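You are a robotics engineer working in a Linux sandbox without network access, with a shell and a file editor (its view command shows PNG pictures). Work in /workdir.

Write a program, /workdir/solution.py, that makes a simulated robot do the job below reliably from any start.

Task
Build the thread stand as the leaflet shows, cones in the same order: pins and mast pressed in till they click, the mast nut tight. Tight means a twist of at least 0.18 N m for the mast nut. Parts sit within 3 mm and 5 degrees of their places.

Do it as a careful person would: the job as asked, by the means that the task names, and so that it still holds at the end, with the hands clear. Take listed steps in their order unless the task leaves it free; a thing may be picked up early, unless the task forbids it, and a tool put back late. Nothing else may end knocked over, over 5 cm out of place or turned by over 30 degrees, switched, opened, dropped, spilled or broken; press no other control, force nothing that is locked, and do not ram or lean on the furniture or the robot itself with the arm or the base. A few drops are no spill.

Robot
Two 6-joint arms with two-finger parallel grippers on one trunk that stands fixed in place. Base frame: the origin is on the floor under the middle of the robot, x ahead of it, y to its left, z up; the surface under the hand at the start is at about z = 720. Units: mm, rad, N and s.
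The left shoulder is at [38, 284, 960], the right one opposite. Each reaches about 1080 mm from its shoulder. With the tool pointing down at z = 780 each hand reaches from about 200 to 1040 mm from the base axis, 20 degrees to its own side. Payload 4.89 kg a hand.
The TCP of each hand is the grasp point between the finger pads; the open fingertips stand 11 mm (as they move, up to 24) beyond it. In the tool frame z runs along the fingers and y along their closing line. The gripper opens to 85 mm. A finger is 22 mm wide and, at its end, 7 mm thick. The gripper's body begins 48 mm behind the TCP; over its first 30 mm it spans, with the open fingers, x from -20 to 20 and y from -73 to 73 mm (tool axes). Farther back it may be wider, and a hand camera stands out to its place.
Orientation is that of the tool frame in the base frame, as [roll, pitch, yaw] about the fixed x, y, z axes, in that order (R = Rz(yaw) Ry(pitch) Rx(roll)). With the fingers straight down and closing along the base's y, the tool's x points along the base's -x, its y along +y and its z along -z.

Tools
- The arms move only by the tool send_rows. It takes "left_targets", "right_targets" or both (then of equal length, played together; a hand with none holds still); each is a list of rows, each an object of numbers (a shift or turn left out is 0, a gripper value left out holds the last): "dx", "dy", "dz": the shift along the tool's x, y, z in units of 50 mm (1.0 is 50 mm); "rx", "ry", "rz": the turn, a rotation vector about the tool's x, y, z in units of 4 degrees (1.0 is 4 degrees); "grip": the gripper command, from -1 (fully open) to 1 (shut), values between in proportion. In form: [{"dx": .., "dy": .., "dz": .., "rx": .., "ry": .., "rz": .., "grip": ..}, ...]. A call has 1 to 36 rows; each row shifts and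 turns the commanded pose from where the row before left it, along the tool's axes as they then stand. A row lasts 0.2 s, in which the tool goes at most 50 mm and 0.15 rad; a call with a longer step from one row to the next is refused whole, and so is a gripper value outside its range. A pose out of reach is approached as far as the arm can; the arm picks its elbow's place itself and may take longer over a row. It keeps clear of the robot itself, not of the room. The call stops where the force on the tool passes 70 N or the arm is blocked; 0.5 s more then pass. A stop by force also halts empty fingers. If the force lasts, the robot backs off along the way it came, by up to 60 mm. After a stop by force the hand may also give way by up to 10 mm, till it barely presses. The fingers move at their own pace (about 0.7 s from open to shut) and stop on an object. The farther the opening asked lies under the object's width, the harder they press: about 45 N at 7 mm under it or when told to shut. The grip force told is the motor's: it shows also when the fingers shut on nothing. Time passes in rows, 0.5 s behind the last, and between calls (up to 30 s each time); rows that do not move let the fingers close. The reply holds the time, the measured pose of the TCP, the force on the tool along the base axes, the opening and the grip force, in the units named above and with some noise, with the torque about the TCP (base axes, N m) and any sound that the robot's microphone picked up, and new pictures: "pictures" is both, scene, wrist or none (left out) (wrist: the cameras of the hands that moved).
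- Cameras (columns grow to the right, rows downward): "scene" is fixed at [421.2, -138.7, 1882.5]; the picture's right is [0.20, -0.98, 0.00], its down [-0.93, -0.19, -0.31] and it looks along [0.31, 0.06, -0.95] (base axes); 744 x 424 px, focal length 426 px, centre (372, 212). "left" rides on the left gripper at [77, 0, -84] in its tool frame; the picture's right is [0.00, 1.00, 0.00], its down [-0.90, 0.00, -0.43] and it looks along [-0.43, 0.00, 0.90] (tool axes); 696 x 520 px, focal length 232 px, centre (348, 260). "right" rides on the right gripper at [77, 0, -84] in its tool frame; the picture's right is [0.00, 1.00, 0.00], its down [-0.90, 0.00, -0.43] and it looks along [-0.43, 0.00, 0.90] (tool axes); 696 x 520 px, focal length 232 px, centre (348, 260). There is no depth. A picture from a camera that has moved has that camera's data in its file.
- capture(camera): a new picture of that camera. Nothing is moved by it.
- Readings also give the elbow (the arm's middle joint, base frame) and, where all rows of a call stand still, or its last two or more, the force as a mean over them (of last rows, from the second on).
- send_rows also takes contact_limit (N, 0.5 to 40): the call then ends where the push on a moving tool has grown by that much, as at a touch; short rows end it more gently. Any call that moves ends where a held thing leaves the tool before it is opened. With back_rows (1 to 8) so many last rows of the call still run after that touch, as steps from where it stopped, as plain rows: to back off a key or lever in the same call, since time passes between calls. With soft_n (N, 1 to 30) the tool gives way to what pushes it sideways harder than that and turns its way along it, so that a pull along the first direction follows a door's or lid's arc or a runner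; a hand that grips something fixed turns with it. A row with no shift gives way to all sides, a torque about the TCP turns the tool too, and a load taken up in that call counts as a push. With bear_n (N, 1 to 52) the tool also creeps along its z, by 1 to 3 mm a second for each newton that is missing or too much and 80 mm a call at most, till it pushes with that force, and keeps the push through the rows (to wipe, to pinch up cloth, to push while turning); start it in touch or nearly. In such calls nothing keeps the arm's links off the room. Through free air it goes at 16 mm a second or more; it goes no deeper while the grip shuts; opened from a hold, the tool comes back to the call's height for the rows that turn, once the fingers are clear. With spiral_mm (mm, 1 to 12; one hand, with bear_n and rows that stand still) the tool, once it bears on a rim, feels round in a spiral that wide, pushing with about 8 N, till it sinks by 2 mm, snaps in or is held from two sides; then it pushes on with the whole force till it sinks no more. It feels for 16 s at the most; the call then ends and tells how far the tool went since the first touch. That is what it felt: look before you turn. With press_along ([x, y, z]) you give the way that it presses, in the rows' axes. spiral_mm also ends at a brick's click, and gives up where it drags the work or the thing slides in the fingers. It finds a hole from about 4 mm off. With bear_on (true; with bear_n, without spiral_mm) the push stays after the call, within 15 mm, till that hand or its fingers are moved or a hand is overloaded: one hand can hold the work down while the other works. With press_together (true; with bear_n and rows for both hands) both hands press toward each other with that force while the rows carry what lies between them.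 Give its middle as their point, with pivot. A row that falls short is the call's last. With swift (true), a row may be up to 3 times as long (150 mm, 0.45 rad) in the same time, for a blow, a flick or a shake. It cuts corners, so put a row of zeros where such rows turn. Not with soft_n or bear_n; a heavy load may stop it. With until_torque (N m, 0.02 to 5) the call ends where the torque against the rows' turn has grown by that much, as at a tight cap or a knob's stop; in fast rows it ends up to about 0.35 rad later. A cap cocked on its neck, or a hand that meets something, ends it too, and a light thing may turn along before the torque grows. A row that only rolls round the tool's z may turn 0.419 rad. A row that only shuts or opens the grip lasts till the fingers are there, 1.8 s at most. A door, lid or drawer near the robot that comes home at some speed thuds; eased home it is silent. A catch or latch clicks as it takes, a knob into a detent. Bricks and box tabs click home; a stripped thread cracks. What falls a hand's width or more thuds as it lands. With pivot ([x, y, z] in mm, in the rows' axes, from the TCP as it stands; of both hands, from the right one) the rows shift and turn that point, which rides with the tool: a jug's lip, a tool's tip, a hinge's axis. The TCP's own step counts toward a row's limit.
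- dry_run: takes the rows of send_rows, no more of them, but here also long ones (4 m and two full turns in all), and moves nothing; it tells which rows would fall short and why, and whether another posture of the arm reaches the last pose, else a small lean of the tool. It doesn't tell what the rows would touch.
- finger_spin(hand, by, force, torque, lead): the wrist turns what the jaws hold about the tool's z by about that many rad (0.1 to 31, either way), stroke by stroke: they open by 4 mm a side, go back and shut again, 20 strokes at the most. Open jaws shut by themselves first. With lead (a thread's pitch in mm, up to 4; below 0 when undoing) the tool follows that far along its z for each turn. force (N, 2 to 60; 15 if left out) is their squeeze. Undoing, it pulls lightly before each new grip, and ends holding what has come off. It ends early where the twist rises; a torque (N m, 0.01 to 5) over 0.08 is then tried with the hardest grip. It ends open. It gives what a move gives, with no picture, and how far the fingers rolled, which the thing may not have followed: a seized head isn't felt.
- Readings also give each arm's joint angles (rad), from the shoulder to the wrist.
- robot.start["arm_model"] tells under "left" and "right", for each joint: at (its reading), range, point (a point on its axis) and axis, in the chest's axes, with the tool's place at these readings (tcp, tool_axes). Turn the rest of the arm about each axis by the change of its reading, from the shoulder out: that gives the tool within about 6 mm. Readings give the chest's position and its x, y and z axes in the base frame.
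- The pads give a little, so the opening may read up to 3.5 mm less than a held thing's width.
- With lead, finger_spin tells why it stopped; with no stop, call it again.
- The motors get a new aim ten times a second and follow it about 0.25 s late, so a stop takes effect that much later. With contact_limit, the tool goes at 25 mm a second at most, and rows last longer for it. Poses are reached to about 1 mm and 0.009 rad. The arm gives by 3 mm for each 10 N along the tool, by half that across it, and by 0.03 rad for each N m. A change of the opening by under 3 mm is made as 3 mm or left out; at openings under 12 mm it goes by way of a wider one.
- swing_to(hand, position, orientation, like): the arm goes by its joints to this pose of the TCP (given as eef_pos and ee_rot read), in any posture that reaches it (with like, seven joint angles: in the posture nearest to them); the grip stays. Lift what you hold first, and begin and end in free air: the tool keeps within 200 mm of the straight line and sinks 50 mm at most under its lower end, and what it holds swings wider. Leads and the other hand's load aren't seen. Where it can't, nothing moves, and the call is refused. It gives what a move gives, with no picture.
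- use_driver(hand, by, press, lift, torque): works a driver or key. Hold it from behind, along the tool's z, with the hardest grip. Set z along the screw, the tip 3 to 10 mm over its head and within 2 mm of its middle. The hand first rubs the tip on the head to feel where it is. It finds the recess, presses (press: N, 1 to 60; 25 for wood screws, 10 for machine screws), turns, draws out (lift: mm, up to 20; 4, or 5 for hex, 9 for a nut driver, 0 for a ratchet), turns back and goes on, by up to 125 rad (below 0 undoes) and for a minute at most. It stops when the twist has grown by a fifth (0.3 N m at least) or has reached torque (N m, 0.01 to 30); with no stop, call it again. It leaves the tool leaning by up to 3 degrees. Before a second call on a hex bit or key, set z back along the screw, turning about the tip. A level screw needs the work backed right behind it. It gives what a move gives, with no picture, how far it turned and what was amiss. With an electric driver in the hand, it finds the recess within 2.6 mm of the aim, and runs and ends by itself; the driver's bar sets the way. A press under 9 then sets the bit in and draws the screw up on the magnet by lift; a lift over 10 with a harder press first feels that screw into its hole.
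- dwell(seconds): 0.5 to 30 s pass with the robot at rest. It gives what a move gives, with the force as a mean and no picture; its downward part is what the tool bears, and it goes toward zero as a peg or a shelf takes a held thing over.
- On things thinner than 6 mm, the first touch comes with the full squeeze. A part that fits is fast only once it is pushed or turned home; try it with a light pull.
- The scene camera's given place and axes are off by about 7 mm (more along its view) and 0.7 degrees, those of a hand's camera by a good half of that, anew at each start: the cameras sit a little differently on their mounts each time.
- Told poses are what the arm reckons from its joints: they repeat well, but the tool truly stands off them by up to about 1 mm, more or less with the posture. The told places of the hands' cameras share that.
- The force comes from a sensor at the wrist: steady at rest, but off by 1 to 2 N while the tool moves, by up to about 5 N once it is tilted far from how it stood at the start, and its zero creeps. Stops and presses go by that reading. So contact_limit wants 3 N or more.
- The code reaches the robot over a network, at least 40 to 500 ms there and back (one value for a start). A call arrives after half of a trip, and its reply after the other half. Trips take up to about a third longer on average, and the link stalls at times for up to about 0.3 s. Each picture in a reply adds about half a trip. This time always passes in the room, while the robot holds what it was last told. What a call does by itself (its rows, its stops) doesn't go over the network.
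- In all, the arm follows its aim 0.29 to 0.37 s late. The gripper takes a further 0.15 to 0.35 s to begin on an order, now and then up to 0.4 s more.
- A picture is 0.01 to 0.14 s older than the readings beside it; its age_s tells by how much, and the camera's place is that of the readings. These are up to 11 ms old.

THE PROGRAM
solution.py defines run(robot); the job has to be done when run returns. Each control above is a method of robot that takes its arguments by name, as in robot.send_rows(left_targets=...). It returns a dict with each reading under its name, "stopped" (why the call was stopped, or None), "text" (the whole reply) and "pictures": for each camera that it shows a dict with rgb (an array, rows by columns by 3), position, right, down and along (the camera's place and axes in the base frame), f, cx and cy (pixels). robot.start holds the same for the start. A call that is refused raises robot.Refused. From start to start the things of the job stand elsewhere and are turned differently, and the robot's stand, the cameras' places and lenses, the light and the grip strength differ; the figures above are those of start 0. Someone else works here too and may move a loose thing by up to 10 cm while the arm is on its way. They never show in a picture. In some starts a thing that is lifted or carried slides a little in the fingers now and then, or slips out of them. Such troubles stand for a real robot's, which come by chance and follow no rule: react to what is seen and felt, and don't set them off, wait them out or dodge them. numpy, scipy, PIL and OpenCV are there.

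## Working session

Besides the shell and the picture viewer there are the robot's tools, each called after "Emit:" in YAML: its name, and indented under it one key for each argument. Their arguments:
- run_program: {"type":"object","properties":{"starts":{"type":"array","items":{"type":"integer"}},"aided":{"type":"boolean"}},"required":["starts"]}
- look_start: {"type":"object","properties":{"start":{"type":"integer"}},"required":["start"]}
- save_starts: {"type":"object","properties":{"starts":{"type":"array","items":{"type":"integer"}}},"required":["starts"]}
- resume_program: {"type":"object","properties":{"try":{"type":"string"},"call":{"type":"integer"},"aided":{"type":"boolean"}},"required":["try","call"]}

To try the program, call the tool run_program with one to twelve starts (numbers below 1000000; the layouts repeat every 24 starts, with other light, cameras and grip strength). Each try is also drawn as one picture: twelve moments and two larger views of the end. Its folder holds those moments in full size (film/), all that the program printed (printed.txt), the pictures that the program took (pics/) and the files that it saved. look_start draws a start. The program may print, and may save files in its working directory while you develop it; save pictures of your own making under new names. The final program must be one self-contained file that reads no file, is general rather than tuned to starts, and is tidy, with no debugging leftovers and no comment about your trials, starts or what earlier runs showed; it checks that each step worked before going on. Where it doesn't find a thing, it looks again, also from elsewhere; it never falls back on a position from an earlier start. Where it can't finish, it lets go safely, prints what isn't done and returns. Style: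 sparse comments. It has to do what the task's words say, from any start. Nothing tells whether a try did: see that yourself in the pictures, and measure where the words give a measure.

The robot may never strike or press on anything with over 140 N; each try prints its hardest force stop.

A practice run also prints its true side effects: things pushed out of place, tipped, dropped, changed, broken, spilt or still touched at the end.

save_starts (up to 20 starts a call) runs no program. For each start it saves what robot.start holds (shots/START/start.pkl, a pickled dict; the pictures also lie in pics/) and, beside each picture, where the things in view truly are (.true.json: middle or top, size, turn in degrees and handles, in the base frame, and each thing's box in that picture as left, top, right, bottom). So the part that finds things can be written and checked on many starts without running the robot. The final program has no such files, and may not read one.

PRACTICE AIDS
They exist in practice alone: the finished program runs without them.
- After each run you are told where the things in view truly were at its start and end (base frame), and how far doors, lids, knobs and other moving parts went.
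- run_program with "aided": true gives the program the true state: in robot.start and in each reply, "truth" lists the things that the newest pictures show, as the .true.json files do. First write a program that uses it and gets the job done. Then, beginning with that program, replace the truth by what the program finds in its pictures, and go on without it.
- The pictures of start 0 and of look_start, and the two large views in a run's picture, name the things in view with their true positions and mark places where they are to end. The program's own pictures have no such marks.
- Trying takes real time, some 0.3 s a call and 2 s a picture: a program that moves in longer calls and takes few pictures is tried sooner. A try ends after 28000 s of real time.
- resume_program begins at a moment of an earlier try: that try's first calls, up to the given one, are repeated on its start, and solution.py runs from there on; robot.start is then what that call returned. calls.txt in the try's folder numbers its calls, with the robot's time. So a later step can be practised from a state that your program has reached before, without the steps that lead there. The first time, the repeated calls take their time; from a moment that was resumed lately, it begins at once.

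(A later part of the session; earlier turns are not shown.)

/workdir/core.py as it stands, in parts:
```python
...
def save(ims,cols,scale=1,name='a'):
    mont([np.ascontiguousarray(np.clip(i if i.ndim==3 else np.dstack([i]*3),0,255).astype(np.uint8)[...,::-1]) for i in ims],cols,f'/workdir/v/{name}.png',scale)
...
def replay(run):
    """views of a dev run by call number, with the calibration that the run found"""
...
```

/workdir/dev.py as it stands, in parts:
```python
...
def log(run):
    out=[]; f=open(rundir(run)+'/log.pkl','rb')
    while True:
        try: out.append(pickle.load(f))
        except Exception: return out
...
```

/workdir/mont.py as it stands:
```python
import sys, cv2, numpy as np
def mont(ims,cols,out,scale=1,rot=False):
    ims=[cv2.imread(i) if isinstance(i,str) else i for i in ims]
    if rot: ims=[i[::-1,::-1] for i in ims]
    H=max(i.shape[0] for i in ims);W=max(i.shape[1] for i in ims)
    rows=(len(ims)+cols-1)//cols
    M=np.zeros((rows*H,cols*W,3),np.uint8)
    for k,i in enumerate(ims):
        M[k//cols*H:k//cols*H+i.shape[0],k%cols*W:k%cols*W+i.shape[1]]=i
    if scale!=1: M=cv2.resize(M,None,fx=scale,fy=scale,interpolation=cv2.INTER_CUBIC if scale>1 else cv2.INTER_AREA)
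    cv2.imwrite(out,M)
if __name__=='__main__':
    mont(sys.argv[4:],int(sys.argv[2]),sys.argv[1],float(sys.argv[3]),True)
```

```bash
cd /workdir && cat src/f_job.py dev.py core.py
```

```text
# ---------------------------------------------------------------- the job

class Changed(Exception):
    """Things are not where the plan took them to be."""


class Lost(Trouble):
    """The part left the fingers."""


STATIONS = ((640, 430), (860, 400), (790, 90), (620, 90))
MORE_STATIONS = ((860, 560), (850, 230), (500, 230))
CHECK_POSES = ((0, 0, 930), (0, 0.45, 900), (1.5, 0.1, 900), (2.6, 0, 940), (-1.5, 0.1, 900), (-0.3, -0.25, 900))
NUT_TORQUE = 0.3


def in_jaws(arm):
    """Free to slide and swing between the pads."""
    pivot, ahead = arm.p + arm.R[:, 2] * 12, heading(arm.q[3])

    def free(thing, x):
        swing = Rotation.from_rotvec(arm.R[:, 1] * x[2] / 100).as_matrix()
        return thing.carried(pivot - swing @ pivot + x[0] * ahead + x[1] * UP, swing)

    return free


class Job:
    def __init__(self, robot):
        self.robot, self.bench = robot, Bench()
        self.arms = [Arm(robot, side) for side in ("left", "right")]
        self.views = []
        self.todo = [(kind, y) for kind in (PIN, PAD, HOLDER, CONE) for y in PLACES] + [(MAST, 0), (GUIDE, 0), (NUT, 0)]

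    @property
    def base(self):
        return self.bench.one(BASE)

    def seat(self, kind, y):
        colour = CONE_ORDER[PLACES.index(y)] if kind is CONE else ""
        return Thing(kind, self.base.at(0, y, HANDLING[kind].seat), self.base.R, colour, self.base)

    def loose(self, kind):
        return [thing for thing in self.bench.all(kind) if thing.on is not self.base]

    # ---- moving

    def move(self, arm, *corners, **options):
        stopped = arm.follow(*corners, **options)
        if stopped and "as much as was asked" not in stopped: note("stop", stopped, arm.p, arm.force)  #DEV
        if arm.held and (arm.width < arm.hold[0] - 3 or arm.squeeze < 0.3 * arm.hold[1]):
            note("LOST", arm.load(), arm.load().p, arm.q, arm.width, arm.squeeze, arm.reply["text"].split("chest axes")[-1][55:].replace("\n", " "))  #DEV
            part, arm.held = arm.held, None
            self.dropped = part.carried(arm.p, arm.R)
            self.look(arm); self.robot.capture(camera="scene")  #DEV
            raise Lost(f"the {part} slipped out of the fingers")
        if stopped and "contact_limit" not in options:
            raise Trouble(f"the {arm.side} arm was stopped: {stopped}")
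        return stopped

    def park(self, arm):
        home = np.array([480, arm.sign * 600, self.bench.z + 370, 0, 0])
        if norm(arm.p - home[:3]) > 20:
            self.move(arm, *itertools.chain(*self.bench.route(arm, home, arm.width)))

    def travel(self, arm, goal, width=None):
        """Goes to a place high over the goal; returns the corners of the way down."""
        for other in self.arms:
            if other is not arm:
                self.park(other)
        across, down = self.bench.route(arm, goal, max(width or 0, arm.width))
        self.move(arm, *across)
        arm.aim[:3] = arm.p
        if width and abs(width - arm.width) > 3:
            arm.jaws(width)
        return down or [goal]

    def go(self, arm, goal, width=None):
        self.move(arm, *self.travel(arm, goal, width))

    def look(self, arm):
        return View(arm.picture(), arm)

    # ---- finding

    def sweep(self, arm, stations):
        views = []
        for x, y in stations:
            self.go(arm, np.array([x, arm.sign * y, self.bench.z + 340, 0, 0]), None if arm.held else 85)
            views.append(self.look(arm))
        return views

    def check_camera(self, arm):
        """Surveys the arm's side and calibrates its camera on the guide; returns the table's level."""
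        views = self.sweep(arm, STATIONS)
        table = Plan((700, 0), (250, 400), 10).level(self.bench.z)
        arm.table_colour = np.median([np.median(v.sample(v.rgb, table)[v.shows(table)], 0) for v in views], 0)
        guide = find_guide(views, Plan(), self.bench.z + 18)
        if guide is None:
            guide = find_guide(self.sweep(arm, MORE_STATIONS), Plan(), self.bench.z + 18)
        if guide is None:
            raise Trouble("the guide was not found")
        bearing = arm.bearing(guide.p)
        spot = arm.shoulder + heading(bearing) * min(norm((guide.p - arm.shoulder)[:2]), 740)
        close = []
        for yaw, tilt, z in CHECK_POSES:
            self.move(arm, np.r_[spot[:2], z, bearing + yaw, tilt])
            close.append(self.look(arm))
        self.move(arm, np.r_[spot[:2], self.bench.z + 340, bearing, 0])
        arm.camera_fix, eyelets = calibrate(close, guide)
        arm.calibrated = True
        for view in views:
            view.refresh()
        self.views += views
        return eyelets - 28

    def start(self):
        self.bench.z = np.mean([self.persist(self.check_camera, arm) for arm in self.arms])
        self.take_stock()

    def survey(self):
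        self.views = [view for arm in self.arms for view in self.sweep(arm, STATIONS)]
        self.take_stock()

    def take_stock(self):
        if self.update():
            self.views += [view for arm in self.arms for view in self.sweep(arm, MORE_STATIONS)]
            self.update()
        if self.base is None:
            raise Trouble("the base was not found")

    def update(self):
        """Renews what is known from the survey's views; returns how many needed parts are missing."""
        bench, views, z = self.bench, self.views, self.bench.z
        coarse, fine = Plan(cell=4.0), Plan()
        for kind in (BASE, RACK):
            found, known = find_slab(kind, views, coarse, z), bench.one(kind)
            if found and known:
                bench.put(known, found)
            elif found:
                bench.things.append(found)
                if kind is RACK:
                    bench.things += [Thing(PIN, found.at(0, y, RACK_FLOOR), on=found) for y in RACK_PINS]
                    bench.things.append(Thing(MAST, found.at(0, RACK_MAST, RACK_FLOOR), found.R, on=found))
        if self.base is None:
            return len(self.todo)
        leaflet = bench.one(LEAFLET) or find_leaflet(views, coarse, z, self.base)
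        if leaflet and not bench.one(LEAFLET):
            bench.things.append(leaflet)
        needed = [kind for kind, _ in self.todo]
        for kind in {PAD, HOLDER, CONE, NUT} & set(needed):
            bench.things = [t for t in bench.things if t not in self.loose(kind)]
            for _, part in find_upright(kind, views, fine, z + 18 * (kind is PAD)):
                taken = any(norm(t.p[:2] - part.p[:2]) < 25 or part.colour and t.colour == part.colour
                            for t in bench.all(kind))
                printed = leaflet and leaflet.distance(part.p) < 10
                if not (taken or printed) and len(self.loose(kind)) < needed.count(kind):
                    bench.things.append(part)
        if GUIDE in needed:
            bench.things = [t for t in bench.things if t.kind not in (GUIDE, CRADLE)]
            guide = find_guide(views, fine, z + 18)
            if guide:
                guide = fit(nearest(views, guide.p), guide, (3, 2, 1.5))[0]
                bench.things += [guide, Thing(CRADLE, guide.p - 18 * UP, guide.R)]
        if leaflet:
            bench.wall = max([leaflet.p[0] + 150] + [t.p[0] + 45 for t in bench.things])
        note("stock", [(str(t), t.p[:2].round()) for t in bench.things])  #DEV
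        return len(needed) - sum(len(self.loose(kind)) for kind in set(needed))

    def locate(self, thing, view):
        """Refits a thing that should be in view, and looks for it close by if it is not there."""
        found, match = fit([view], thing, blockers=[t for t in self.bench.things if t.on is thing])
        note("locate", thing, found.p - thing.p, wrap(found.yaw - thing.yaw) * 100, match)  #DEV
        if match < 0.5:
            found = self.search(thing, view)
        if found is None:
            raise Trouble(f"the {thing} is not where it was")
        shift = norm(found.p - thing.p) + 100 * abs(wrap(found.yaw - thing.yaw))
        self.bench.put(thing, found)
        if shift > 10:
            raise Changed

    def search(self, thing, view):
        kind, z = thing.kind, thing.p[2]
        if kind in (BASE, RACK):
            return find_slab(kind, [view], Plan(thing.p[:2], (340, 340), 4.0), z)
        if kind is GUIDE:
            return find_guide([view], Plan(thing.p[:2], (280, 280)), z)
        others = [t for t in self.bench.all(kind) if t is not thing]
        for _, found in find_upright(kind, [view], Plan(thing.p[:2], (170, 170)), z):
            if found.colour == thing.colour and all(norm(found.p[:2] - t.p[:2]) > 25 for t in others):
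                return found

    # ---- taking and setting down

    def grasp_pose(self, part, like):
        yaw = like[3]
        if not part.kind.round:
            yaw += wrap(part.yaw + HANDLING[part.kind].turn - yaw, np.pi)
        return grasp_poses(part, [yaw], [like[4]], self.bench.z)[0, 0]

    def grasp(self, arm, part, q):
        handling = HANDLING[part.kind]
        target = part.on if part.kind in (PIN, MAST) else part
        down = self.travel(arm, backed_off(q, 70), handling.opening)
        self.locate(target, self.look(arm))
        self.move(arm, *down)
        self.locate(target, self.look(arm))
        q = self.grasp_pose(part, q)
        self.move(arm, backed_off(q, 55))
        if self.move(arm, q, contact_limit=6) and norm(arm.p - q[:3]) > 3:
            self.move(arm, backed_off(q, 70))
            raise Trouble(f"the hand met something on its way to the {part}")
        arm.jaws(max(handling.width - handling.pinch, 0))
        arm.hold = arm.width, arm.squeeze
        note("grasp", part, arm.side, q, arm.p - q[:3], arm.width, arm.squeeze, arm.force)  #DEV
        if arm.squeeze < 1.2 or not -handling.give < arm.width - handling.width < 2:
            arm.jaws(handling.opening)
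            self.move(arm, backed_off(q, 70))
            if part.kind in (PIN, MAST):
                self.bench.things.remove(part)
            raise Trouble(f"the fingers did not close on the {part}")

    def pick(self, arm, part, q):
        self.grasp(arm, part, q)
        self.look(arm)  #DEV
        upright = spin(arm.q[3] - HANDLING[part.kind].turn)
        arm.held = Thing(part.kind, arm.R.T @ (part.p - arm.p) * [1, 0, 1], tool_axes(arm.q).T @ upright, part.colour)
        self.bench.things.remove(part)
        self.move(arm, moved(arm.aim, UP * (45 if part.kind in (PIN, MAST) else 20)))

    def check_load(self, arm, view):
        load = arm.load()
        flat, flat_match = fit([view], load, (4, 2.5, 1.5), in_jaws(arm), (3, 0.01, 0.01), held=True)  #DEV
        found, match = fit([view], load, (8, 5, 3, 1.5), in_jaws(arm), (3, 3, 5), held=True)
        A = spin(arm.q[3])  #DEV
        note("load", load, (flat.p - load.p) @ A, flat_match, (found.p - load.p) @ A, ((found.R - load.R)[:, 2] @ A)[0] * 100, match, arm.width)  #DEV

    def holding(self, arm, seat, yaw, height):
        """The pose that holds the load upright at this height over its seat."""
        up = arm.held.R[:, 2]
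        if not seat.kind.round:
            yaw += wrap(seat.yaw + HANDLING[seat.kind].turn - yaw, np.pi)
        q = np.array([0, 0, 0, yaw, np.arctan2(-up[0], -up[2])])
        return moved(q, seat.p + height * UP - tool_axes(q) @ arm.held.p)

    def lower(self, arm, seat, **options):
        """Lowers the load till it touches; returns its height over the seat."""
        arm.idle_force = arm.force
        self.move(arm, moved(arm.aim, UP * (seat.p[2] - arm.load().p[2] - 2)), contact_limit=5, **options)
        note("lower", arm.load().p - seat.p, arm.force, arm.reply["text"].count("snap"))  #DEV
        return arm.load().p[2] - seat.p[2]

    def feel_in(self, arm, seat):
        arm.send([{"dz": 0.0}] * 3, bear_n=9, spiral_mm=5, press_along=(-arm.R[2]).tolist())
        note("spiral", arm.load().p - seat.p, arm.force, arm.reply["stopped"], arm.reply["text"].split("chest axes")[-1][55:].replace("\n", " "))  #DEV
        arm.sync()
        clicked = "snap" in arm.reply["text"]
        self.relax(arm)
        return arm.load().p[2] - seat.p[2], clicked

    def relax(self, arm):
        """Takes the push off the work."""
        for _ in range(3):
            push = arm.force[2] - arm.idle_force[2]
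            if push < 3:
                break
            self.move(arm, moved(arm.aim, UP * push / 2.2))
        arm.sync()

    def release(self, arm):
        handling = HANDLING[arm.held.kind]
        self.relax(arm)
        arm.held = None
        arm.jaws(handling.width + 12)
        self.move(arm, backed_off(arm.aim, 30))

    def push(self, arm, limit, depth):
        """Pushes down till a click is heard or the force has grown to the limit."""
        self.move(arm, moved(arm.aim, -UP * depth), step=2, contact_limit=limit)
        note("push", arm.p, arm.force, "snap" in arm.reply["text"])  #DEV
        return "snap" in arm.reply["text"]

    def press(self, part):
        """Presses a pin or the mast home with shut fingertips."""
        top = part.at(0, 0, part.kind.height)
        options = []
        for arm in self.arms:
            yaws = arm.bearing(top) + np.radians(np.arange(-180, 181, 12))
            q = np.array([np.r_[top + UP * fingertip(0), yaw, 0] for yaw in yaws])
            cost = self.bench.rate(arm, q, 0, 20, 20, [part])
            options.append((cost.min(), arm, q[cost.argmin()]))
        cost, arm, q = min(options, key=lambda o: o[0])
        if cost == np.inf:
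            raise Trouble(f"no hand reaches the top of the {part}")
        self.go(arm, moved(q, 20 * UP))
        arm.jaws(0)
        arm.settle(top)
        self.move(arm, moved(arm.aim, -24 * UP), contact_limit=5)
        clicked = self.push(arm, 40, 36)
        self.move(arm, moved(q, 20 * UP))
        arm.jaws(30)
        if not clicked:
            raise Trouble(f"the {part} did not click")

    def tighten(self, arm, seat):
        arm.held = None
        for _ in range(8):
            reply = arm.read(self.robot.finger_spin(hand=arm.side, by=12, force=20, torque=NUT_TORQUE, lead=1.0))
            arm.sync()
            note("spin", arm.p, arm.q[3], reply["stopped"], reply["text"][-300:])  #DEV
            if reply["stopped"]:
                break
        self.move(arm, moved(arm.aim, 25 * UP))

    def mount(self, arm, slot, yaw):
        kind = slot[0]
        entry = HANDLING[kind].entry
        down = self.travel(arm, self.holding(arm, self.seat(*slot), yaw, entry + 12))
        if len(down) > 1:
            self.locate(self.base, self.look(arm))
        self.move(arm, *down[:-1], moved(down[-1], 45 * arm.R[:, 1] * (kind is GUIDE)))
        view = self.look(arm)
        self.locate(self.base, view)
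        self.check_load(arm, view)
        seat = self.seat(*slot)
        if kind in (GUIDE, NUT):
            under = self.seat(MAST if kind is GUIDE else GUIDE, 0)
            found, match = fit([view], under, (6, 4, 2.5, 1.5), leeway=(3, 3, 1))
            note("under", under, found.p - under.p, match)  #DEV
            if match > 0.6 and norm(found.p - under.p) < 4:
                seat.p = seat.p + found.p - under.p
            self.move(arm, self.holding(arm, seat, yaw, entry + 12))
        self.move(arm, self.holding(arm, seat, yaw, entry + 5))
        arm.settle(seat.p, arm.held.p)
        height, clicked = self.lower(arm, seat), "snap" in arm.reply["text"]
        enough = {PAD: 25, PIN: 8, MAST: 18, NUT: 14}.get(kind, 4)
        if height > enough:
            height, clicked = self.feel_in(arm, seat)
        if height > enough:
            height = self.lower(arm, seat)
        if height > enough:
            raise Trouble(f"the {seat} stuck {height:.0f} mm over its place")
        clicked = clicked or kind in (PIN, MAST) and self.push(arm, 20, 14 + height)
        self.bench.things.append(seat)
        self.todo.remove(slot)
        if kind is NUT:
            self.tighten(arm, seat)
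        else:
            self.release(arm)
        if kind in (PIN, MAST) and not clicked:
            self.press(seat)
        else:
            view = self.look(arm)  #DEV
            found, match = fit([view], seat, (4, 2.5, 1.5))  #DEV
            note("verify", seat, found.p - seat.p, match)  #DEV

    # ---- deciding

    def best_transfer(self, parts, seats):
        """The cheapest way to take one of the parts to a seat of its colour."""
        best = (np.inf,) + (None,) * 5
        for arm in self.arms:
            picks = [(part, *self.bench.ways(arm, part)) for part in parts]
            places = [(seat, *self.bench.ways(arm, seat, True)) for seat in seats]
            for (part, take, a), (seat, give, b) in itertools.product(picks, places):
                k = (a + b).argmin()
                if part.colour == seat.colour and a[k] + b[k] < best[0]:
                    best = (a[k] + b[k], arm, part, take[k], seat, give[k])
        return best

    def free_spots(self, part):
        plan = Plan((self.base.p[0] - 40, 0), (220, 360), 10.0)
        level = plan.level(self.bench.z)
        plain = cv2.erode(plan.blend(self.views, bareness, self.bench.z), np.ones((9, 9), np.uint8)) > 0.6
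        room = np.min([t.distance(level + 5 * UP) for t in self.bench.things if t is not part], 0)
        score = plain * np.minimum(room, 130) - 0.05 * norm(plan.xy - (600, 0), axis=-1)
        return [Thing(part.kind, np.r_[xy, self.bench.z], colour=part.colour) for xy, _ in plan.peaks(score, 40, 80)]

    def set_aside(self, part, seat):
        """Moves a part to a free spot from which it can be taken to its seat."""
        options = []
        for spot in self.free_spots(part):
            there, onward = self.best_transfer([part], [spot]), self.best_transfer([spot], [seat])
            options.append((there[0] + onward[0], *there[1:]))
        cost, arm, _, take, spot, give = min(options, key=lambda o: o[0], default=(np.inf,) * 6)
        note("aside", part, spot.p, cost)  #DEV
        if cost == np.inf:
            raise Trouble(f"the {part} is out of reach")
        self.pick(arm, part, take)
        self.go(arm, self.holding(arm, spot, give[3], 12))
        self.lower(arm, spot)
        self.bench.things.append(spot)
        self.release(arm)

    def draw_base_near(self):
        """Slides the base a little if no hand could stand upright over the mast."""
        base, bench = self.base, self.bench
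        others = [t for t in bench.things if t is not base and t.on is not base]
        rim = bulk(base)

        def stretch(shift):
            top = base.p + shift + UP * 292
            return min(arm.links(np.r_[top, arm.bearing(top), 0])["stretch"] for arm in self.arms)

        if stretch(0) < MAX_STRETCH - 2:
            return
        shifts = [np.array([x, y, 0]) for x in range(-120, 1, 4) for y in range(-120, 121, 4)]
        fine = (s for s in sorted(shifts, key=norm)
                if stretch(s) < MAX_STRETCH - 8 and min(t.distance(rim + s).min() for t in others) > 6)
        shift = next(fine, None)
        cost, arm, q = min(((c[0], arm, q[0]) for arm in self.arms for q, c in [bench.ways(arm, base)]),
                           key=lambda o: o[0])
        note("drag", shift, cost)  #DEV
        if shift is None or cost == np.inf:
            raise Trouble("the base is too far away to do up the nut")
        self.grasp(arm, base, q)
        self.move(arm, moved(arm.aim, shift * (1 + 2 / norm(shift))), step=6)
        self.move(arm, arm.q)
        arm.jaws(44)
        self.move(arm, backed_off(arm.aim, 70))
        bench.put(base, Thing(BASE, base.p + shift, base.R))
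        self.locate(base, self.look(arm))

    def ready_nut(self):
        """Moves the nut now if it could not be taken straight to the finished stand."""
        seats = [self.seat(*slot) for slot in self.todo]
        self.bench.things += seats
        try:
            for nut in self.loose(NUT):
                if self.best_transfer([nut], seats[-1:])[0] > 8:
                    self.set_aside(nut, seats[-1])
        finally:
            self.bench.things = [t for t in self.bench.things if t not in seats]

    def next_part(self):
        for arm in self.arms:
            if arm.held:
                return self.mount(arm, *self.errand)
        kind = self.todo[0][0]
        slots = [slot for slot in self.todo if slot[0] is kind]
        seats, parts = [self.seat(*slot) for slot in slots], self.loose(kind)
        if not parts: note("SKIP", kind.name); self.todo.pop(0); return  #DEV
        if not parts:
            raise Trouble(f"no {kind.name} was found")
        cost, arm, part, take, seat, give = self.best_transfer(parts, seats)
        note("====", part, cost, arm and arm.side, seat and slots[seats.index(seat)][1])  #DEV
        if cost == np.inf:
            return self.set_aside(parts[0], next(s for s in seats if s.colour == parts[0].colour))
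        self.errand = slots[seats.index(seat)], give[3]
        self.pick(arm, part, take)
        self.mount(arm, *self.errand)

    def persist(self, step, *arguments):
        last = Trouble("things keep moving")
        for _ in range(6):
            try:
                return step(*arguments)
            except Changed:
                note("changed")  #DEV
            except Trouble as trouble:
                note("TROUBLE", trouble)  #DEV
                last = trouble
                if isinstance(trouble, Lost) and self.dropped.kind in (PIN, MAST):
                    part, rack = self.dropped, self.bench.one(RACK)
                    for y in RACK_PINS + (RACK_MAST,):
                        if norm((rack.at(0, y, 0) - part.p)[:2]) < 6:
                            self.bench.things.append(Thing(part.kind, rack.at(0, y, RACK_FLOOR), rack.R, on=rack))
                if self.base and not any(arm.held for arm in self.arms):
                    self.survey()
        raise last

    def build(self):
        self.start()
        self.persist(self.draw_base_near)
        self.persist(self.ready_nut)
        while self.todo:
            self.persist(self.next_part)
        for arm in self.arms:
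            self.park(arm)


def run(robot):
    robot = dev.Rec(robot)  #DEV
    global REC; REC = robot  #DEV
    job = Job(robot)
    try:
        job.build()
    except Trouble as trouble:
        print(f"Not finished: {trouble}. Still to mount: {', '.join(kind.name for kind, _ in job.todo)}.")
        robot.capture(camera="scene")  #DEV
        for arm in job.arms: job.look(arm)  #DEV
"""dev helpers: recording robot, loading logs"""
import pickle, json, glob, os, sys, numpy as np, cv2
class Rec:
    def __init__(s,robot):
        s.r=robot; s.start=robot.start; s.Refused=robot.Refused; s.f=open('log.pkl','wb'); s.n=0; s.clock=0; s.put('start',{},robot.start)
    def put(s,name,kw,rep):
        rep=dict(rep)
        if rep.get('pictures'):
            rep['pictures']={k:{**p,'rgb':cv2.imencode('.png',p['rgb'])[1]} for k,p in rep['pictures'].items()}
        pickle.dump((name,kw,rep),s.f); s.f.flush()
    def __getattr__(s,name):
        fn=getattr(s.r,name)
        def call(**kw):
            rep=fn(**kw); s.n+=1; s.clock=rep.get('clock',s.clock); s.put(name,kw,rep); return rep
        return call
def rundir(run):
    return run if os.path.isdir(str(run)) else glob.glob(f'/workdir/runs/{int(run):03d}_*')[0]
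def log(run):
    out=[]; f=open(rundir(run)+'/log.pkl','rb')
    while True:
        try: out.append(pickle.load(f))
        except Exception: return out
def pic(p):
    return {**p,'rgb':cv2.imdecode(p['rgb'],1)}
import glob as _g
for _f in sorted(_g.glob('/workdir/src/[a-y]_*.py')): exec(compile(open(_f).read(),_f,'exec'))
np.set_printoptions(suppress=True,precision=2,linewidth=170)
import dev, data, glob, pickle, time
from mont import mont
class FakeRobot:
    def __init__(s,start): s.start=start
def load_survey(start):
    L=dev.log(glob.glob(f'/workdir/runs/01[123]_start{start}')[0])
    arms={s:Arm(FakeRobot(L[0][2]),s) for s in ('left','right')}; V={'left':[],'right':[]}
    for name,kw,rep in L[1:]:
        if name=='send_rows':
            for s in arms:
                if s+'_targets' in kw: arms[s].read(rep)
        elif kw['camera'] in arms: V[kw['camera']].append(View(dev.pic(rep['pictures'][kw['camera']]),arms[kw['camera']]))
    return arms,V,L[0][2]['truth']+[t for _,_,r in L[1:] for t in r.get('truth',[])]
def save(ims,cols,scale=1,name='a'):
    mont([np.ascontiguousarray(np.clip(i if i.ndim==3 else np.dstack([i]*3),0,255).astype(np.uint8)[...,::-1]) for i in ims],cols,f'/workdir/v/{name}.png',scale)
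def overlay(view,things,zoom=3,pad=25,box=None,text=''):
    pts=[]
    for t in things:
        e=edge_points(view,t,view.hand); pts.append(view.project(t.to_world(e[:,0])))
    pts=np.concatenate(pts) if pts else np.zeros((0,2))
    if box is None:
        c=(pts.min(0)+pts.max(0))/2 if len(pts) else view.project(things[0].p); h=(np.ptp(pts,axis=0).max()/2+pad) if len(pts) else 60
    else: c,h=np.array(box[:2]),box[2]
    S=zoom if zoom>20 else int(2*h*zoom); k=S/(2*h)
    M=np.array([[-k,0,S/2+k*c[0]],[0,-k,S/2+k*c[1]]])
    im=cv2.warpAffine(np.clip(view.rgb,0,255).astype(np.uint8),M,(S,S),flags=cv2.INTER_CUBIC)
    for p in pts@M[:,:2].T+M[:,2]: cv2.circle(im,(int(p[0]*8),int(p[1]*8)),8,(0,255,0),-1,cv2.LINE_AA,3)
    cv2.putText(im,text,(2,12),0,0.42,(255,0,255),1)
    return im
def calibrated(s):
    arms,V,T=load_survey(s); cal=pickle.load(open('/workdir/cal.pkl','rb'))
    for side,a in arms.items():
        a.camera_fix,a.table,a.table_colour=cal[s,side]; a.calibrated=True
        for v in V[side]: v.refresh()
    T=list({(t['name'],round(t['centre'][0]),round(t['centre'][1])):t for t in T}.values())
    return arms,V,T
class _A: pass
def old(path,width=85):
    rep=pickle.load(open('/workdir/runs/'+path+'.pkl','rb')); side,p=list(rep['pictures'].items())[0]
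    a=_A(); a.held=None; a.camera_fix=np.load('/workdir/fix_l.npy' if side=='left' else '/workdir/fix_c.npy'); a.calibrated=True; a.width=width
    M=np.array([p['right'],p['down'],p['along']]); a.R=M.T@np.array([[0,1,0],[-.9,0,-.43],[-.43,0,.9]]); a.p=np.array(p['position'])-a.R@[77,0,-84]
    a.table_colour=np.full(3,140.); v=View(p,a); P=Plan((700,0),(250,500),10).level(720); a.table_colour=np.median(v.sample(v.rgb,P)[v.shows(P)],0)
    return v
def replay(run):
    """views of a dev run by call number, with the calibration that the run found"""
    L=dev.log(run if '/' in str(run) else glob.glob(f'/workdir/runs/{run}*')[0])
    arms={s:Arm(FakeRobot(L[0][2]),s) for s in ('left','right')}; V={}; lazy={}
    import copy
    for i,(name,kw,rep) in enumerate(L[1:],1):
        if name!='capture':
            for s in arms:
                if s+'_eef_pos' in rep: arms[s].read(rep)
        elif kw['camera'] in arms: lazy[i]=(rep['pictures'][kw['camera']],copy.copy(arms[kw['camera']]))
    cf=dev.rundir(run if '/' in str(run) else glob.glob(f'/workdir/runs/{run}*')[0])+'/cal.pkl'
    import os
    if os.path.exists(cf): cal=pickle.load(open(cf,'rb'))
    else:
        cal={}
        for s,a in arms.items():
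            ids=[i for i in lazy if lazy[i][1].side==s][:10]; vs=[]
            for i in ids: v=View(dev.pic(lazy[i][0]),lazy[i][1]); v.arm=a; vs.append(v)
            P=Plan((700,0),(250,400),10).level(720); a.table_colour=np.median([np.median(v.sample(v.rgb,P)[v.shows(P)],0) for v in vs[:4]],0)
            fix,z=calibrate(vs[4:],find_guide(vs[:4],Plan(),738)); cal[s]=(fix,z-28,a.table_colour)
        pickle.dump(cal,open(cf,'wb'))
    def view(i):
        p,a=lazy[i]; a.camera_fix,a.table,a.table_colour=cal[a.side]; a.calibrated=True
        return View(dev.pic(p),a)
    return L,view,np.mean([c[1] for c in cal.values()])
```

```bash
cd /workdir && cat t17.py t11.py t8.py; cat t13.py t16.py | head -60; ls runs | tail -15; grep -h "LOST\|TROUBLE" runs/017_*/notes.txt | cut -c1-170 | head -50
```

```text
from core import *
def surveys(run,after):
    L,view,z=replay(run)
    ids=[i for i in range(len(L)) if L[i][0]=='capture' and L[i][1]['camera']!='scene']
    ref=[view(i) for i in ids[:4]+ids[10:14]]
    new=[view(i) for i in [i for i in ids if i>after][:8]]
    return ref,new,z
def change(new,ref,plan,z):
    pts=plan.level(z); tot=0; W=1e-9; out=[]
    for v in new:
        r=min((r for r in ref if r.arm.side==v.arm.side),key=lambda r:norm(r.eye-v.eye))
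        a=np.log(v.sample(v.rgb,pts)+10); b=np.log(r.sample(r.rgb,pts)+10)
        k=np.ones((3,3),np.uint8)
        d=np.maximum(a-cv2.dilate(b,k),cv2.erode(b,k)-a).clip(0).max(2)
        w=v.shows(pts)*r.shows(pts)*((v.eye[2]-z)/norm(pts-v.eye,axis=-1))**3
        tot=tot+step_up(d,0.05,0.2)*w; W=W+w
    return tot/W
if __name__=='__main__':
    ims=[]
    for run,after,h in (('017_start51',86,26),('017_start57',79,8),('017_start61',109,8),('017_start64',132,26),('017_start68',469,25),('017_start68',65,10)):
        ref,new,z=surveys(run,after); plan=Plan((780,0),(380,600),2.)
        ims.append(change(new,ref,plan,z+h)[::-1,::-1]*255)
    save(ims,2,1.25)
import sys,glob,dev,numpy as np
from scipy.spatial.transform import Rotation
np.set_printoptions(suppress=True,precision=1,linewidth=200)
L=dev.log(glob.glob(f'/workdir/runs/{sys.argv[1]}')[0]); lo,hi=int(sys.argv[2]),int(sys.argv[3])
for i in range(lo,hi+1):
    name,kw,rep=L[i]
    if name=='capture':
        tr=[(t['name'],np.array(t['centre']),t.get('tilt')) for t in rep.get('truth',[]) if any(w in t['name'] for w in sys.argv[4:])]
        print(i,'capture',kw['camera'],tr); continue
    side='left' if 'left_targets' in kw or kw.get('hand')=='left' else 'right'
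    rows=kw.get(side+'_targets',[]); R=Rotation.from_euler('xyz',rep[side+'_ee_rot']).as_matrix()
    print(i,name,side,len(rows),{k:v for k,v in kw.items() if 'targets' not in k and k!='press_along'},np.array(rep[side+'_eef_pos']),'yaw %.2f tilt %.2f'%(np.arctan2(-R[0,1],R[1,1]),np.arctan2(-R[2,0],-R[2,2])),'F',np.array(rep[side+'_ft_force']),'w',rep[side+'_grip_width'],rep[side+'_gripper_force'],(rep['stopped'] or '')[20:80],[l for l in rep['text'].split('\n') if 'heard' in l])
from core import *
import sys
W=pickle.load(open('worlds.pkl','rb'))
start=dev.log(11)[0][2]
arms=[Arm(FakeRobot(start),s) for s in ('left','right')]
def bench(i):
    w=W[i]; b=Bench(); T=lambda k,n:[Thing(k,p.copy(),R,c) for p,R,c in w[n]]
    b.things=T(BASE,'base')+T(RACK,'rack')+T(LEAFLET,'leaflet')+T(GUIDE,'guide')+T(PAD,'pad')[:4]+T(HOLDER,'holder')[:4]+T(NUT,'nut')[:1]
    leaf=b.one(LEAFLET); b.wall=1115
    b.things+=[c for c in T(CONE,'cone') if leaf.distance(c.p)>20][:4]
    r=b.one(RACK); b.things+=[Thing(PIN,r.at(0,y,6),on=r) for y in RACK_PINS]+[Thing(MAST,r.at(0,RACK_MAST,6),r.R,on=r)]
    return b
if __name__=='__main__':
  for i in (2,4,5,9,14,15,17,18,19,20,23):
    b=bench(i); base=b.one(BASE); line=f'{i:2d} '; t0=time.time()
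    if i==23: base.p[:2]-=(10,30)
    for kind in (PIN,PAD,HOLDER,CONE,MAST,GUIDE,NUT):
        h=HANDLING[kind]
        seats=[Thing(kind,base.at(0,y,h.seat),base.R,c if kind is CONE else '',base) for y,c in zip(PLACES,CONE_ORDER)] if kind in (PIN,PAD,HOLDER,CONE) else [Thing(kind,base.at(0,0,h.seat),base.R,on=base)]
        line+=kind.name[:2]+':'
        while seats:
            parts=[t for t in b.all(kind) if t.on is not base]; opts=[]
            for a in arms:
                pk=[b.ways(a,p) for p in parts]; pl=[b.ways(a,s,True) for s in seats]
                for (p,(q,c)),(s,(q2,c2)) in itertools.product(zip(parts,pk),zip(seats,pl)):
                    if p.colour==s.colour:
                        cc=c+c2
                        k=cc.argmin(); opts.append((cc[k],a,p,s,q[k],q2[k],c[k]))
            if not opts: line+='none '; break
            c,a,p,s,q,q2,c1=min(opts,key=lambda o:o[0])
            line+=f'{a.side[0]}{np.degrees(q[4]):.0f}/{c:.0f} '
            if c==np.inf: line+=f'[{p.p.round()} {[o[6] for o in opts]}]'
            b.things.remove(p); b.things.append(s); seats.remove(s)
    print(line,f'{time.time()-t0:.0f}s')
from core import *
def show(run,calls,xyz,half=70,S=300,dmax=1e9):
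    L,view,z=replay(run); ims=[]
    for i in calls:
        if i>=len(L) or L[i][0]!='capture' or L[i][1]['camera']=='scene': continue
        v=view(i)
        if not v.shows(np.array(xyz,float)) or norm(v.eye-xyz)>dmax: continue
        c=v.project(np.array(xyz,float)); h=half*v.f/norm(v.eye-xyz)
        ims.append(overlay(v,[],S,box=(*c,h),text=f'{run[-2:]} #{i} d{norm(v.eye-xyz):.0f}'))
    return ims
if __name__=='__main__':
    ims=show('017_start51',range(84,222),(831,33,743),60,480,240)[:3]+show('017_start64',range(130,260),(797,8,743),60,480,240)[:3]
    save(ims,3)
from core import *
import re
PINTOP=Kind('pin',[Round(70,86,5),Round(86,90,5,3.5)],ANY,[(disc(90,3.5),ANY)])
ims=[]
for d in sorted(glob.glob('/workdir/runs/017*'))[2:11:2]+['/workdir/runs/017_start66']:
    L,view,z=replay(d); notes=[l.split() for l in open(d+'/notes.txt')]
    for k,n in enumerate(notes):
        if len(n)>3 and n[2]=='load' and n[3] in('holder',):
            i=int(n[0]); v=view(i); p,R=v.tool
            pins=[np.array(t['centre']) for t in L[i][2]['truth'] if 'pin' in t['name'] or 'pad' in t['name']]
            c=min(pins,key=lambda c:norm((c-p)[:2]))
            y=min(PLACES,key=lambda y:abs(wrap(c[1]-y-20,50)))
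            pin=Thing(PINTOP,np.r_[c[:2],z+6]); f,m=fit([v],pin,(5,3,2,1.5),leeway=(3,3,1))
            f2,m2=fit([v],Thing(PAD,np.r_[c[:2],z+18]),(5,3,2,1.5))
            print(d[-2:],i,v.arm.side,f.p-pin.p,round(m,2),'pad',f2.p[:2]-c[:2],round(m2,2),' '.join(notes[k+1][2:7]))
            if len(ims)<20: ims.append(overlay(v,[f],300,box=(*v.project(f.at(0,0,90)),45),text=f'{d[-2:]} {i} {m:.2f}'))
save(ims,5)
015_start47
016_start24
016_start26
017_start49
017_start50
017_start51
017_start52
017_start53
017_start57
017_start61
017_start64
017_start66
017_start67
017_start68
017_start71
412 t656 TROUBLE the guide is not where it was
468 t759 TROUBLE the hand met something on its way to the guide
523 t852 TROUBLE the hand met something on its way to the guide
578 t945 TROUBLE the hand met something on its way to the guide
633 t1048 TROUBLE the hand met something on its way to the guide
688 t1149 TROUBLE the hand met something on its way to the guide
151 t259 TROUBLE the pin stuck 21 mm over its place
160 t286 TROUBLE the pin stuck 19 mm over its place
171 t303 TROUBLE the pin stuck 16 mm over its place
183 t333 TROUBLE the pin stuck 14 mm over its place
191 t343 TROUBLE the pin stuck 14 mm over its place
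204 t374 TROUBLE the pin stuck 13 mm over its place
84 t134 LOST pin [795.4  54.2 869.7] [795.1  53.8 942.1   0.4   0. ] 0.00 33.00 1.0]] heard: thud stopped in row 15 (right hand): the held thing left the tool; the comman
86 t134 TROUBLE the pin slipped out of the fingers
303 t475 TROUBLE the holder stuck 9 mm over its place
313 t503 TROUBLE the holder stuck 8 mm over its place
324 t531 TROUBLE the holder stuck 30 mm over its place
337 t561 TROUBLE the holder stuck 29 mm over its place
347 t586 TROUBLE the holder stuck 70 mm over its place
355 t611 TROUBLE the holder stuck 46 mm over its place
420 t758 TROUBLE the hand met something on its way to the guide
461 t837 TROUBLE the base is not where it was
464 t841 TROUBLE the base is not where it was
467 t845 TROUBLE the base is not where it was
494 t891 TROUBLE the base is not where it was
497 t895 TROUBLE the base is not where it was
500 t898 TROUBLE the base is not where it was
503 t902 TROUBLE the base is not where it was
506 t906 TROUBLE the base is not where it was
509 t909 TROUBLE the base is not where it was
433 t744 TROUBLE the base is not where it was
77 t144 LOST pin [ 875.3 -287.1  770.7] [ 875.1 -286.7  842.5   -1.1   -0. ] 10.00 12.20 .0001, 1.0]]
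79 t144 TROUBLE the pin slipped out of the fingers
116 t215 TROUBLE the fingers did not close on the pin
107 t186 LOST pin [794.1   4.  771.2] [793.6   3.7 843.6   0.3  -0. ] 0.00 31.00 1.0]] heard: thud stopped in row 4 (right hand): the held thing left the tool; the comman
109 t186 TROUBLE the pin slipped out of the fingers
250 t408 TROUBLE the fingers did not close on the pad
508 t785 LOST mast [ 938.5 -514.4  770. ] [ 927.8 -514.2  945.6   -0.     0.8] 4.80 0.10 .0001, 1.0]] stopped in row 1 (right hand): the held thing left the tool; the com
510 t785 TROUBLE the mast slipped out of the fingers
130 t234 LOST pin [797.6 -22.9 871.9] [798.1 -23.  944.6   1.1  -0. ] 0.00 35.30 0001, 0.0001, 1.0]] heard: thud stopped in row 14 (right hand): the held thing left the t
132 t234 TROUBLE the pin slipped out of the fingers
201 t371 TROUBLE the pin stuck 12 mm over its place
225 t403 LOST pad [ 726.2 -324.8  757.2] [ 727.1 -324.3  774.8    0.6    0. ] 48.70 0.50 topped in row 1 (right hand): the held thing left the tool; the commanded pose is
227 t403 TROUBLE the pad slipped out of the fingers
419 t730 TROUBLE the holder stuck 9 mm over its place
428 t756 TROUBLE the holder stuck 70 mm over its place
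437 t783 TROUBLE the holder stuck 45 mm over its place
447 t810 TROUBLE the holder stuck 70 mm over its place
458 t826 TROUBLE the holder stuck 9 mm over its place
467 t840 TROUBLE the holder stuck 8 mm over its place
```

```bash
cd /workdir && cat > t18.py <<'E'
import glob,re,numpy as np,collections,dev
np.set_printoptions(suppress=True,precision=1,linewidth=200)
D=collections.defaultdict(list); V=collections.defaultdict(list)
for d in sorted(glob.glob('runs/017*')):
    for l in open(d+'/notes.txt'):
        w=l.replace('[',' ').replace(']',' ').split()
        if len(w)>3 and w[2]=='load':
            nums=[float(x) for x in w[3:] if re.fullmatch(r'-?[\d.]+',x)]; k=[x for x in w[3:] if x.isalpha()][-1]; D[k].append(nums)
        if len(w)>3 and w[2]=='verify':
            nums=[float(x) for x in w[3:] if re.fullmatch(r'-?[\d.]+',x)]; k=[x for x in w[3:] if x.isalpha()][-1]; V[k].append(nums)
for k,v in D.items():
    v=np.array(v); print(k,len(v))
    for n,i in (('flat dx',0),('flat m',3),('dx',4),('dz',6),('swing',7),('m',8)): print('   ',n,np.percentile(v[:,i],[0,10,50,90,100]).round(2).tolist())
for k,v in V.items():
    v=np.array(v); print('verify',k,len(v),np.percentile(v[:,3],[0,10,50,90,100]).round(2).tolist(),np.percentile(np.hypot(v[:,0],v[:,1]),[50,90,100]))
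L=dev.log('runs/017_start53')
r=[r for n,k,r in L if 'snap' in r.get('text','')][0]; print(r.keys()); print(r['text'][-330:])
E
python t18.py; cat > t19.py <<'E'
from core import *
L,view,z=replay('017_start53')
ids=[i for i in range(len(L)) if L[i][0]=='capture' and L[i][1]['camera']!='scene']
notes=[l.split() for l in open('runs/017_start53/notes.txt')]
p=[int(n[0]) for n in notes if n[2]=='locate' and n[3]=='pad']; g=[int(n[0]) for n in notes if n[2]=='locate' and n[3]=='guide']
ims=[view(i).rgb[::-1,::-1] for i in (p[-2],p[-1],g[-2],g[-1])]
save(ims,2,1)
E
python t19.py
```

```text
pin 50
    flat dx [-3.4, -1.72, -0.8, 0.32, 1.3]
    flat m [0.67, 0.73, 0.88, 1.0, 1.0]
    dx [-9.0, -2.72, 2.4, 4.8, 11.4]
    dz [-27.8, -10.26, -5.0, 3.16, 12.6]
    swing [-11.47, -1.57, 6.4, 22.19, 31.23]
    m [0.71, 0.85, 0.95, 1.0, 1.0]
pad 43
    flat dx [-2.4, -1.08, -0.4, 0.3, 0.8]
    flat m [0.34, 0.43, 0.56, 0.68, 0.7]
    dx [2.7, 3.8, 5.5, 7.78, 8.3]
    dz [-12.7, -11.78, -7.3, -5.44, -3.7]
    swing [-19.58, -17.16, -4.01, -1.7, 0.06]
    m [0.69, 0.73, 0.82, 0.87, 0.93]
holder 53
    flat dx [-1.8, -1.24, 0.3, 2.14, 2.8]
    flat m [0.45, 0.59, 0.83, 1.0, 1.0]
    dx [-7.4, -0.72, 1.4, 3.2, 4.5]
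    dz [-4.2, -2.78, -1.1, 0.9, 12.0]
    swing [-22.28, -4.59, -0.27, 1.35, 5.37]
    m [0.44, 0.59, 0.88, 1.0, 1.0]
cone 33
    flat dx [-0.7, -0.38, 0.4, 1.38, 2.9]
    flat m [0.34, 0.6, 0.89, 0.99, 1.0]
    dx [-15.1, -3.36, 0.0, 4.86, 9.7]
    dz [-4.1, -1.26, 1.1, 3.68, 7.2]
    swing [-8.66, -3.8, -0.45, 2.89, 12.45]
    m [0.6, 0.71, 0.86, 0.97, 1.0]
mast 9
    flat dx [-1.0, -0.6, 0.2, 1.4, 1.4]
    flat m [0.74, 0.87, 0.98, 1.0, 1.0]
    dx [-2.1, -1.62, 0.1, 5.28, 14.8]
    dz [-23.3, -6.34, -0.2, 2.3, 3.1]
    swing [-8.3, -3.27, 1.31, 6.4, 11.98]
    m [0.78, 0.88, 0.98, 1.0, 1.0]
guide 5
    flat dx [-0.5, -0.22, 0.2, 0.36, 0.4]
    flat m [0.32, 0.36, 0.81, 0.94, 0.98]
    dx [0.6, 0.8, 2.0, 3.56, 3.6]
    dz [-7.6, -7.04, -3.7, -1.4, -1.0]
    swing [-10.37, -8.39, -5.26, -3.06, -2.61]
    m [0.52, 0.71, 1.0, 1.0, 1.0]
nut 4
    flat dx [-0.9, -0.87, -0.65, -0.43, -0.4]
    flat m [0.42, 0.47, 0.64, 0.79, 0.83]
    dx [5.7, 5.91, 6.85, 7.65, 7.8]
    dz [-9.1, -8.89, -8.0, -7.39, -7.3]
    swing [-6.41, -6.25, -5.82, -3.78, -2.93]
    m [0.73, 0.74, 0.86, 0.96, 0.97]
verify pin 43 [0.38, 0.73, 0.83, 0.94, 0.96] [1.2 3.  3.8]
verify pad 43 [0.59, 0.8, 0.91, 0.95, 0.97] [0.8 1.3 3. ]
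verify holder 39 [0.34, 0.66, 0.74, 0.84, 1.0] [1.1 1.8 2.2]
verify cone 33 [0.35, 0.94, 0.98, 0.99, 1.0] [0.9 1.7 2.7]
verify mast 5 [0.72, 0.76, 0.85, 0.9, 0.92] [1.  6.2 8.4]
verify guide 5 [0.35, 0.52, 0.9, 0.98, 1.0] [0.7 0.8 0.8]
verify nut 4 [0.85, 0.85, 0.87, 0.92, 0.93] [0.9 1.2 1.2]
dict_keys(['stopped', 'text', 'clock', 'left_eef_pos', 'left_ee_rot', 'left_ft_force', 'left_mean force', 'left_wrist_torque', 'left_grip_width', 'left_gripper_force', 'left_joint angles', 'left_elbow', 'right_eef_pos', 'right_ee_rot', 'right_ft_force', 'right_mean force', 'right_wrist_torque', 'right_grip_width', 'right_gripper_force', 'right_joint angles', 'right_elbow', "right joints allow a turn about the tool's z of", 'the right tool went since the first touch', 'chest position', 'chest axes', 'heard', 'stopped in row 3 (right hand)', 'truth', 'pictures'])
: [2.967, -2.967]
the right tool went since the first touch: [-0.6, -1.3, -5.3]
chest position: [0.2, -0.1, 959.9]
chest axes: [[1.0, 0.0, -0.0001], [0.0, 1.0, 0.0001], [0.0001, -0.0001, 1.0]]
heard: snap
stopped in row 3 (right hand): it sank and bears again, or is held from two sides; the commanded pose is now the measured oneTraceback (most recent call last):
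  File "/workdir/t19.py", line 5, in <module>
    p=[int(n[0]) for n in notes if n[2]=='locate' and n[3]=='pad']; g=[int(n[0]) for n in notes if n[2]=='locate' and n[3]=='guide']
                                   ~^^^
IndexError: list index out of range
```

View /workdir/v/a.png

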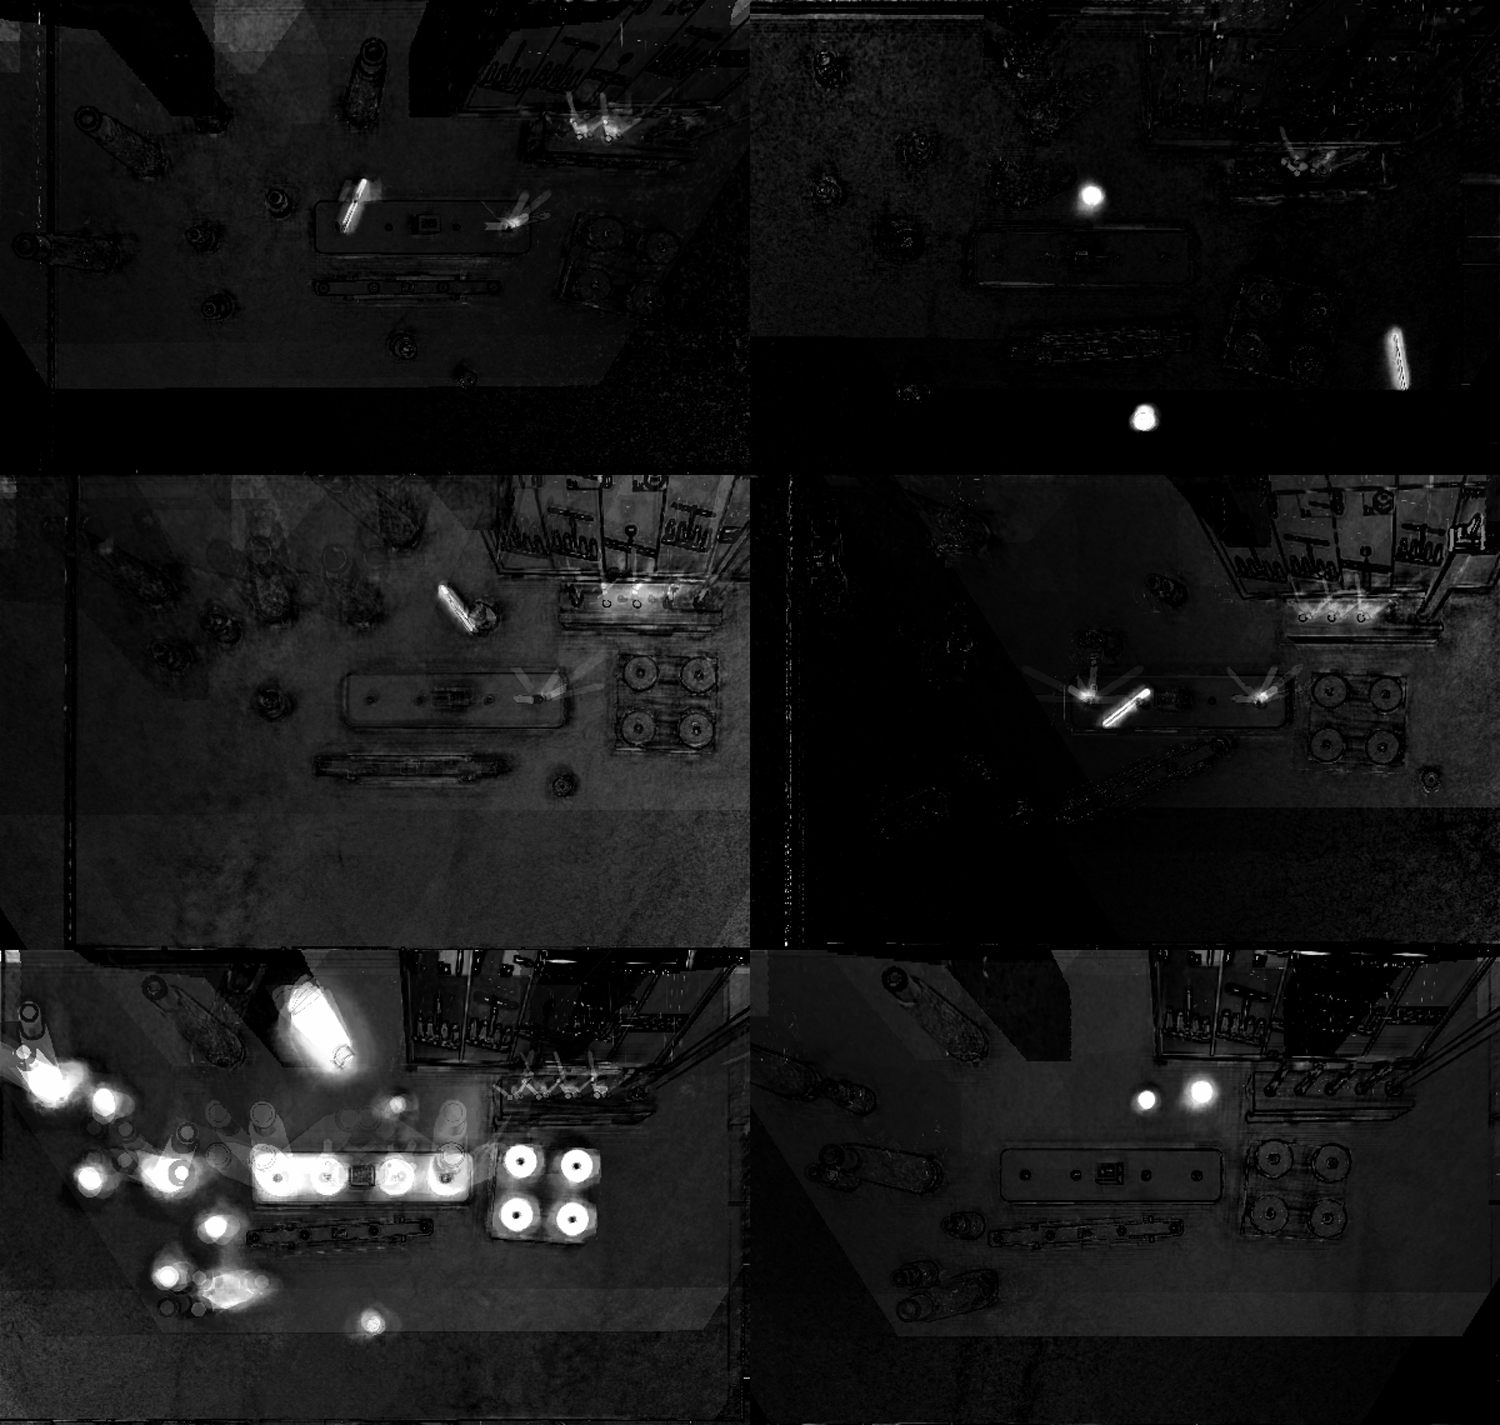

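```bash
cd /workdir && sed -i "s/notes=\[l.split() for l in open('runs\/017_start53\/notes.txt')\]/notes=[l.split() for l in open('runs\/017_start53\/notes.txt') if len(l.split())>4]/" t19.py && python t19.py && echo ok
```

```text
ok
```

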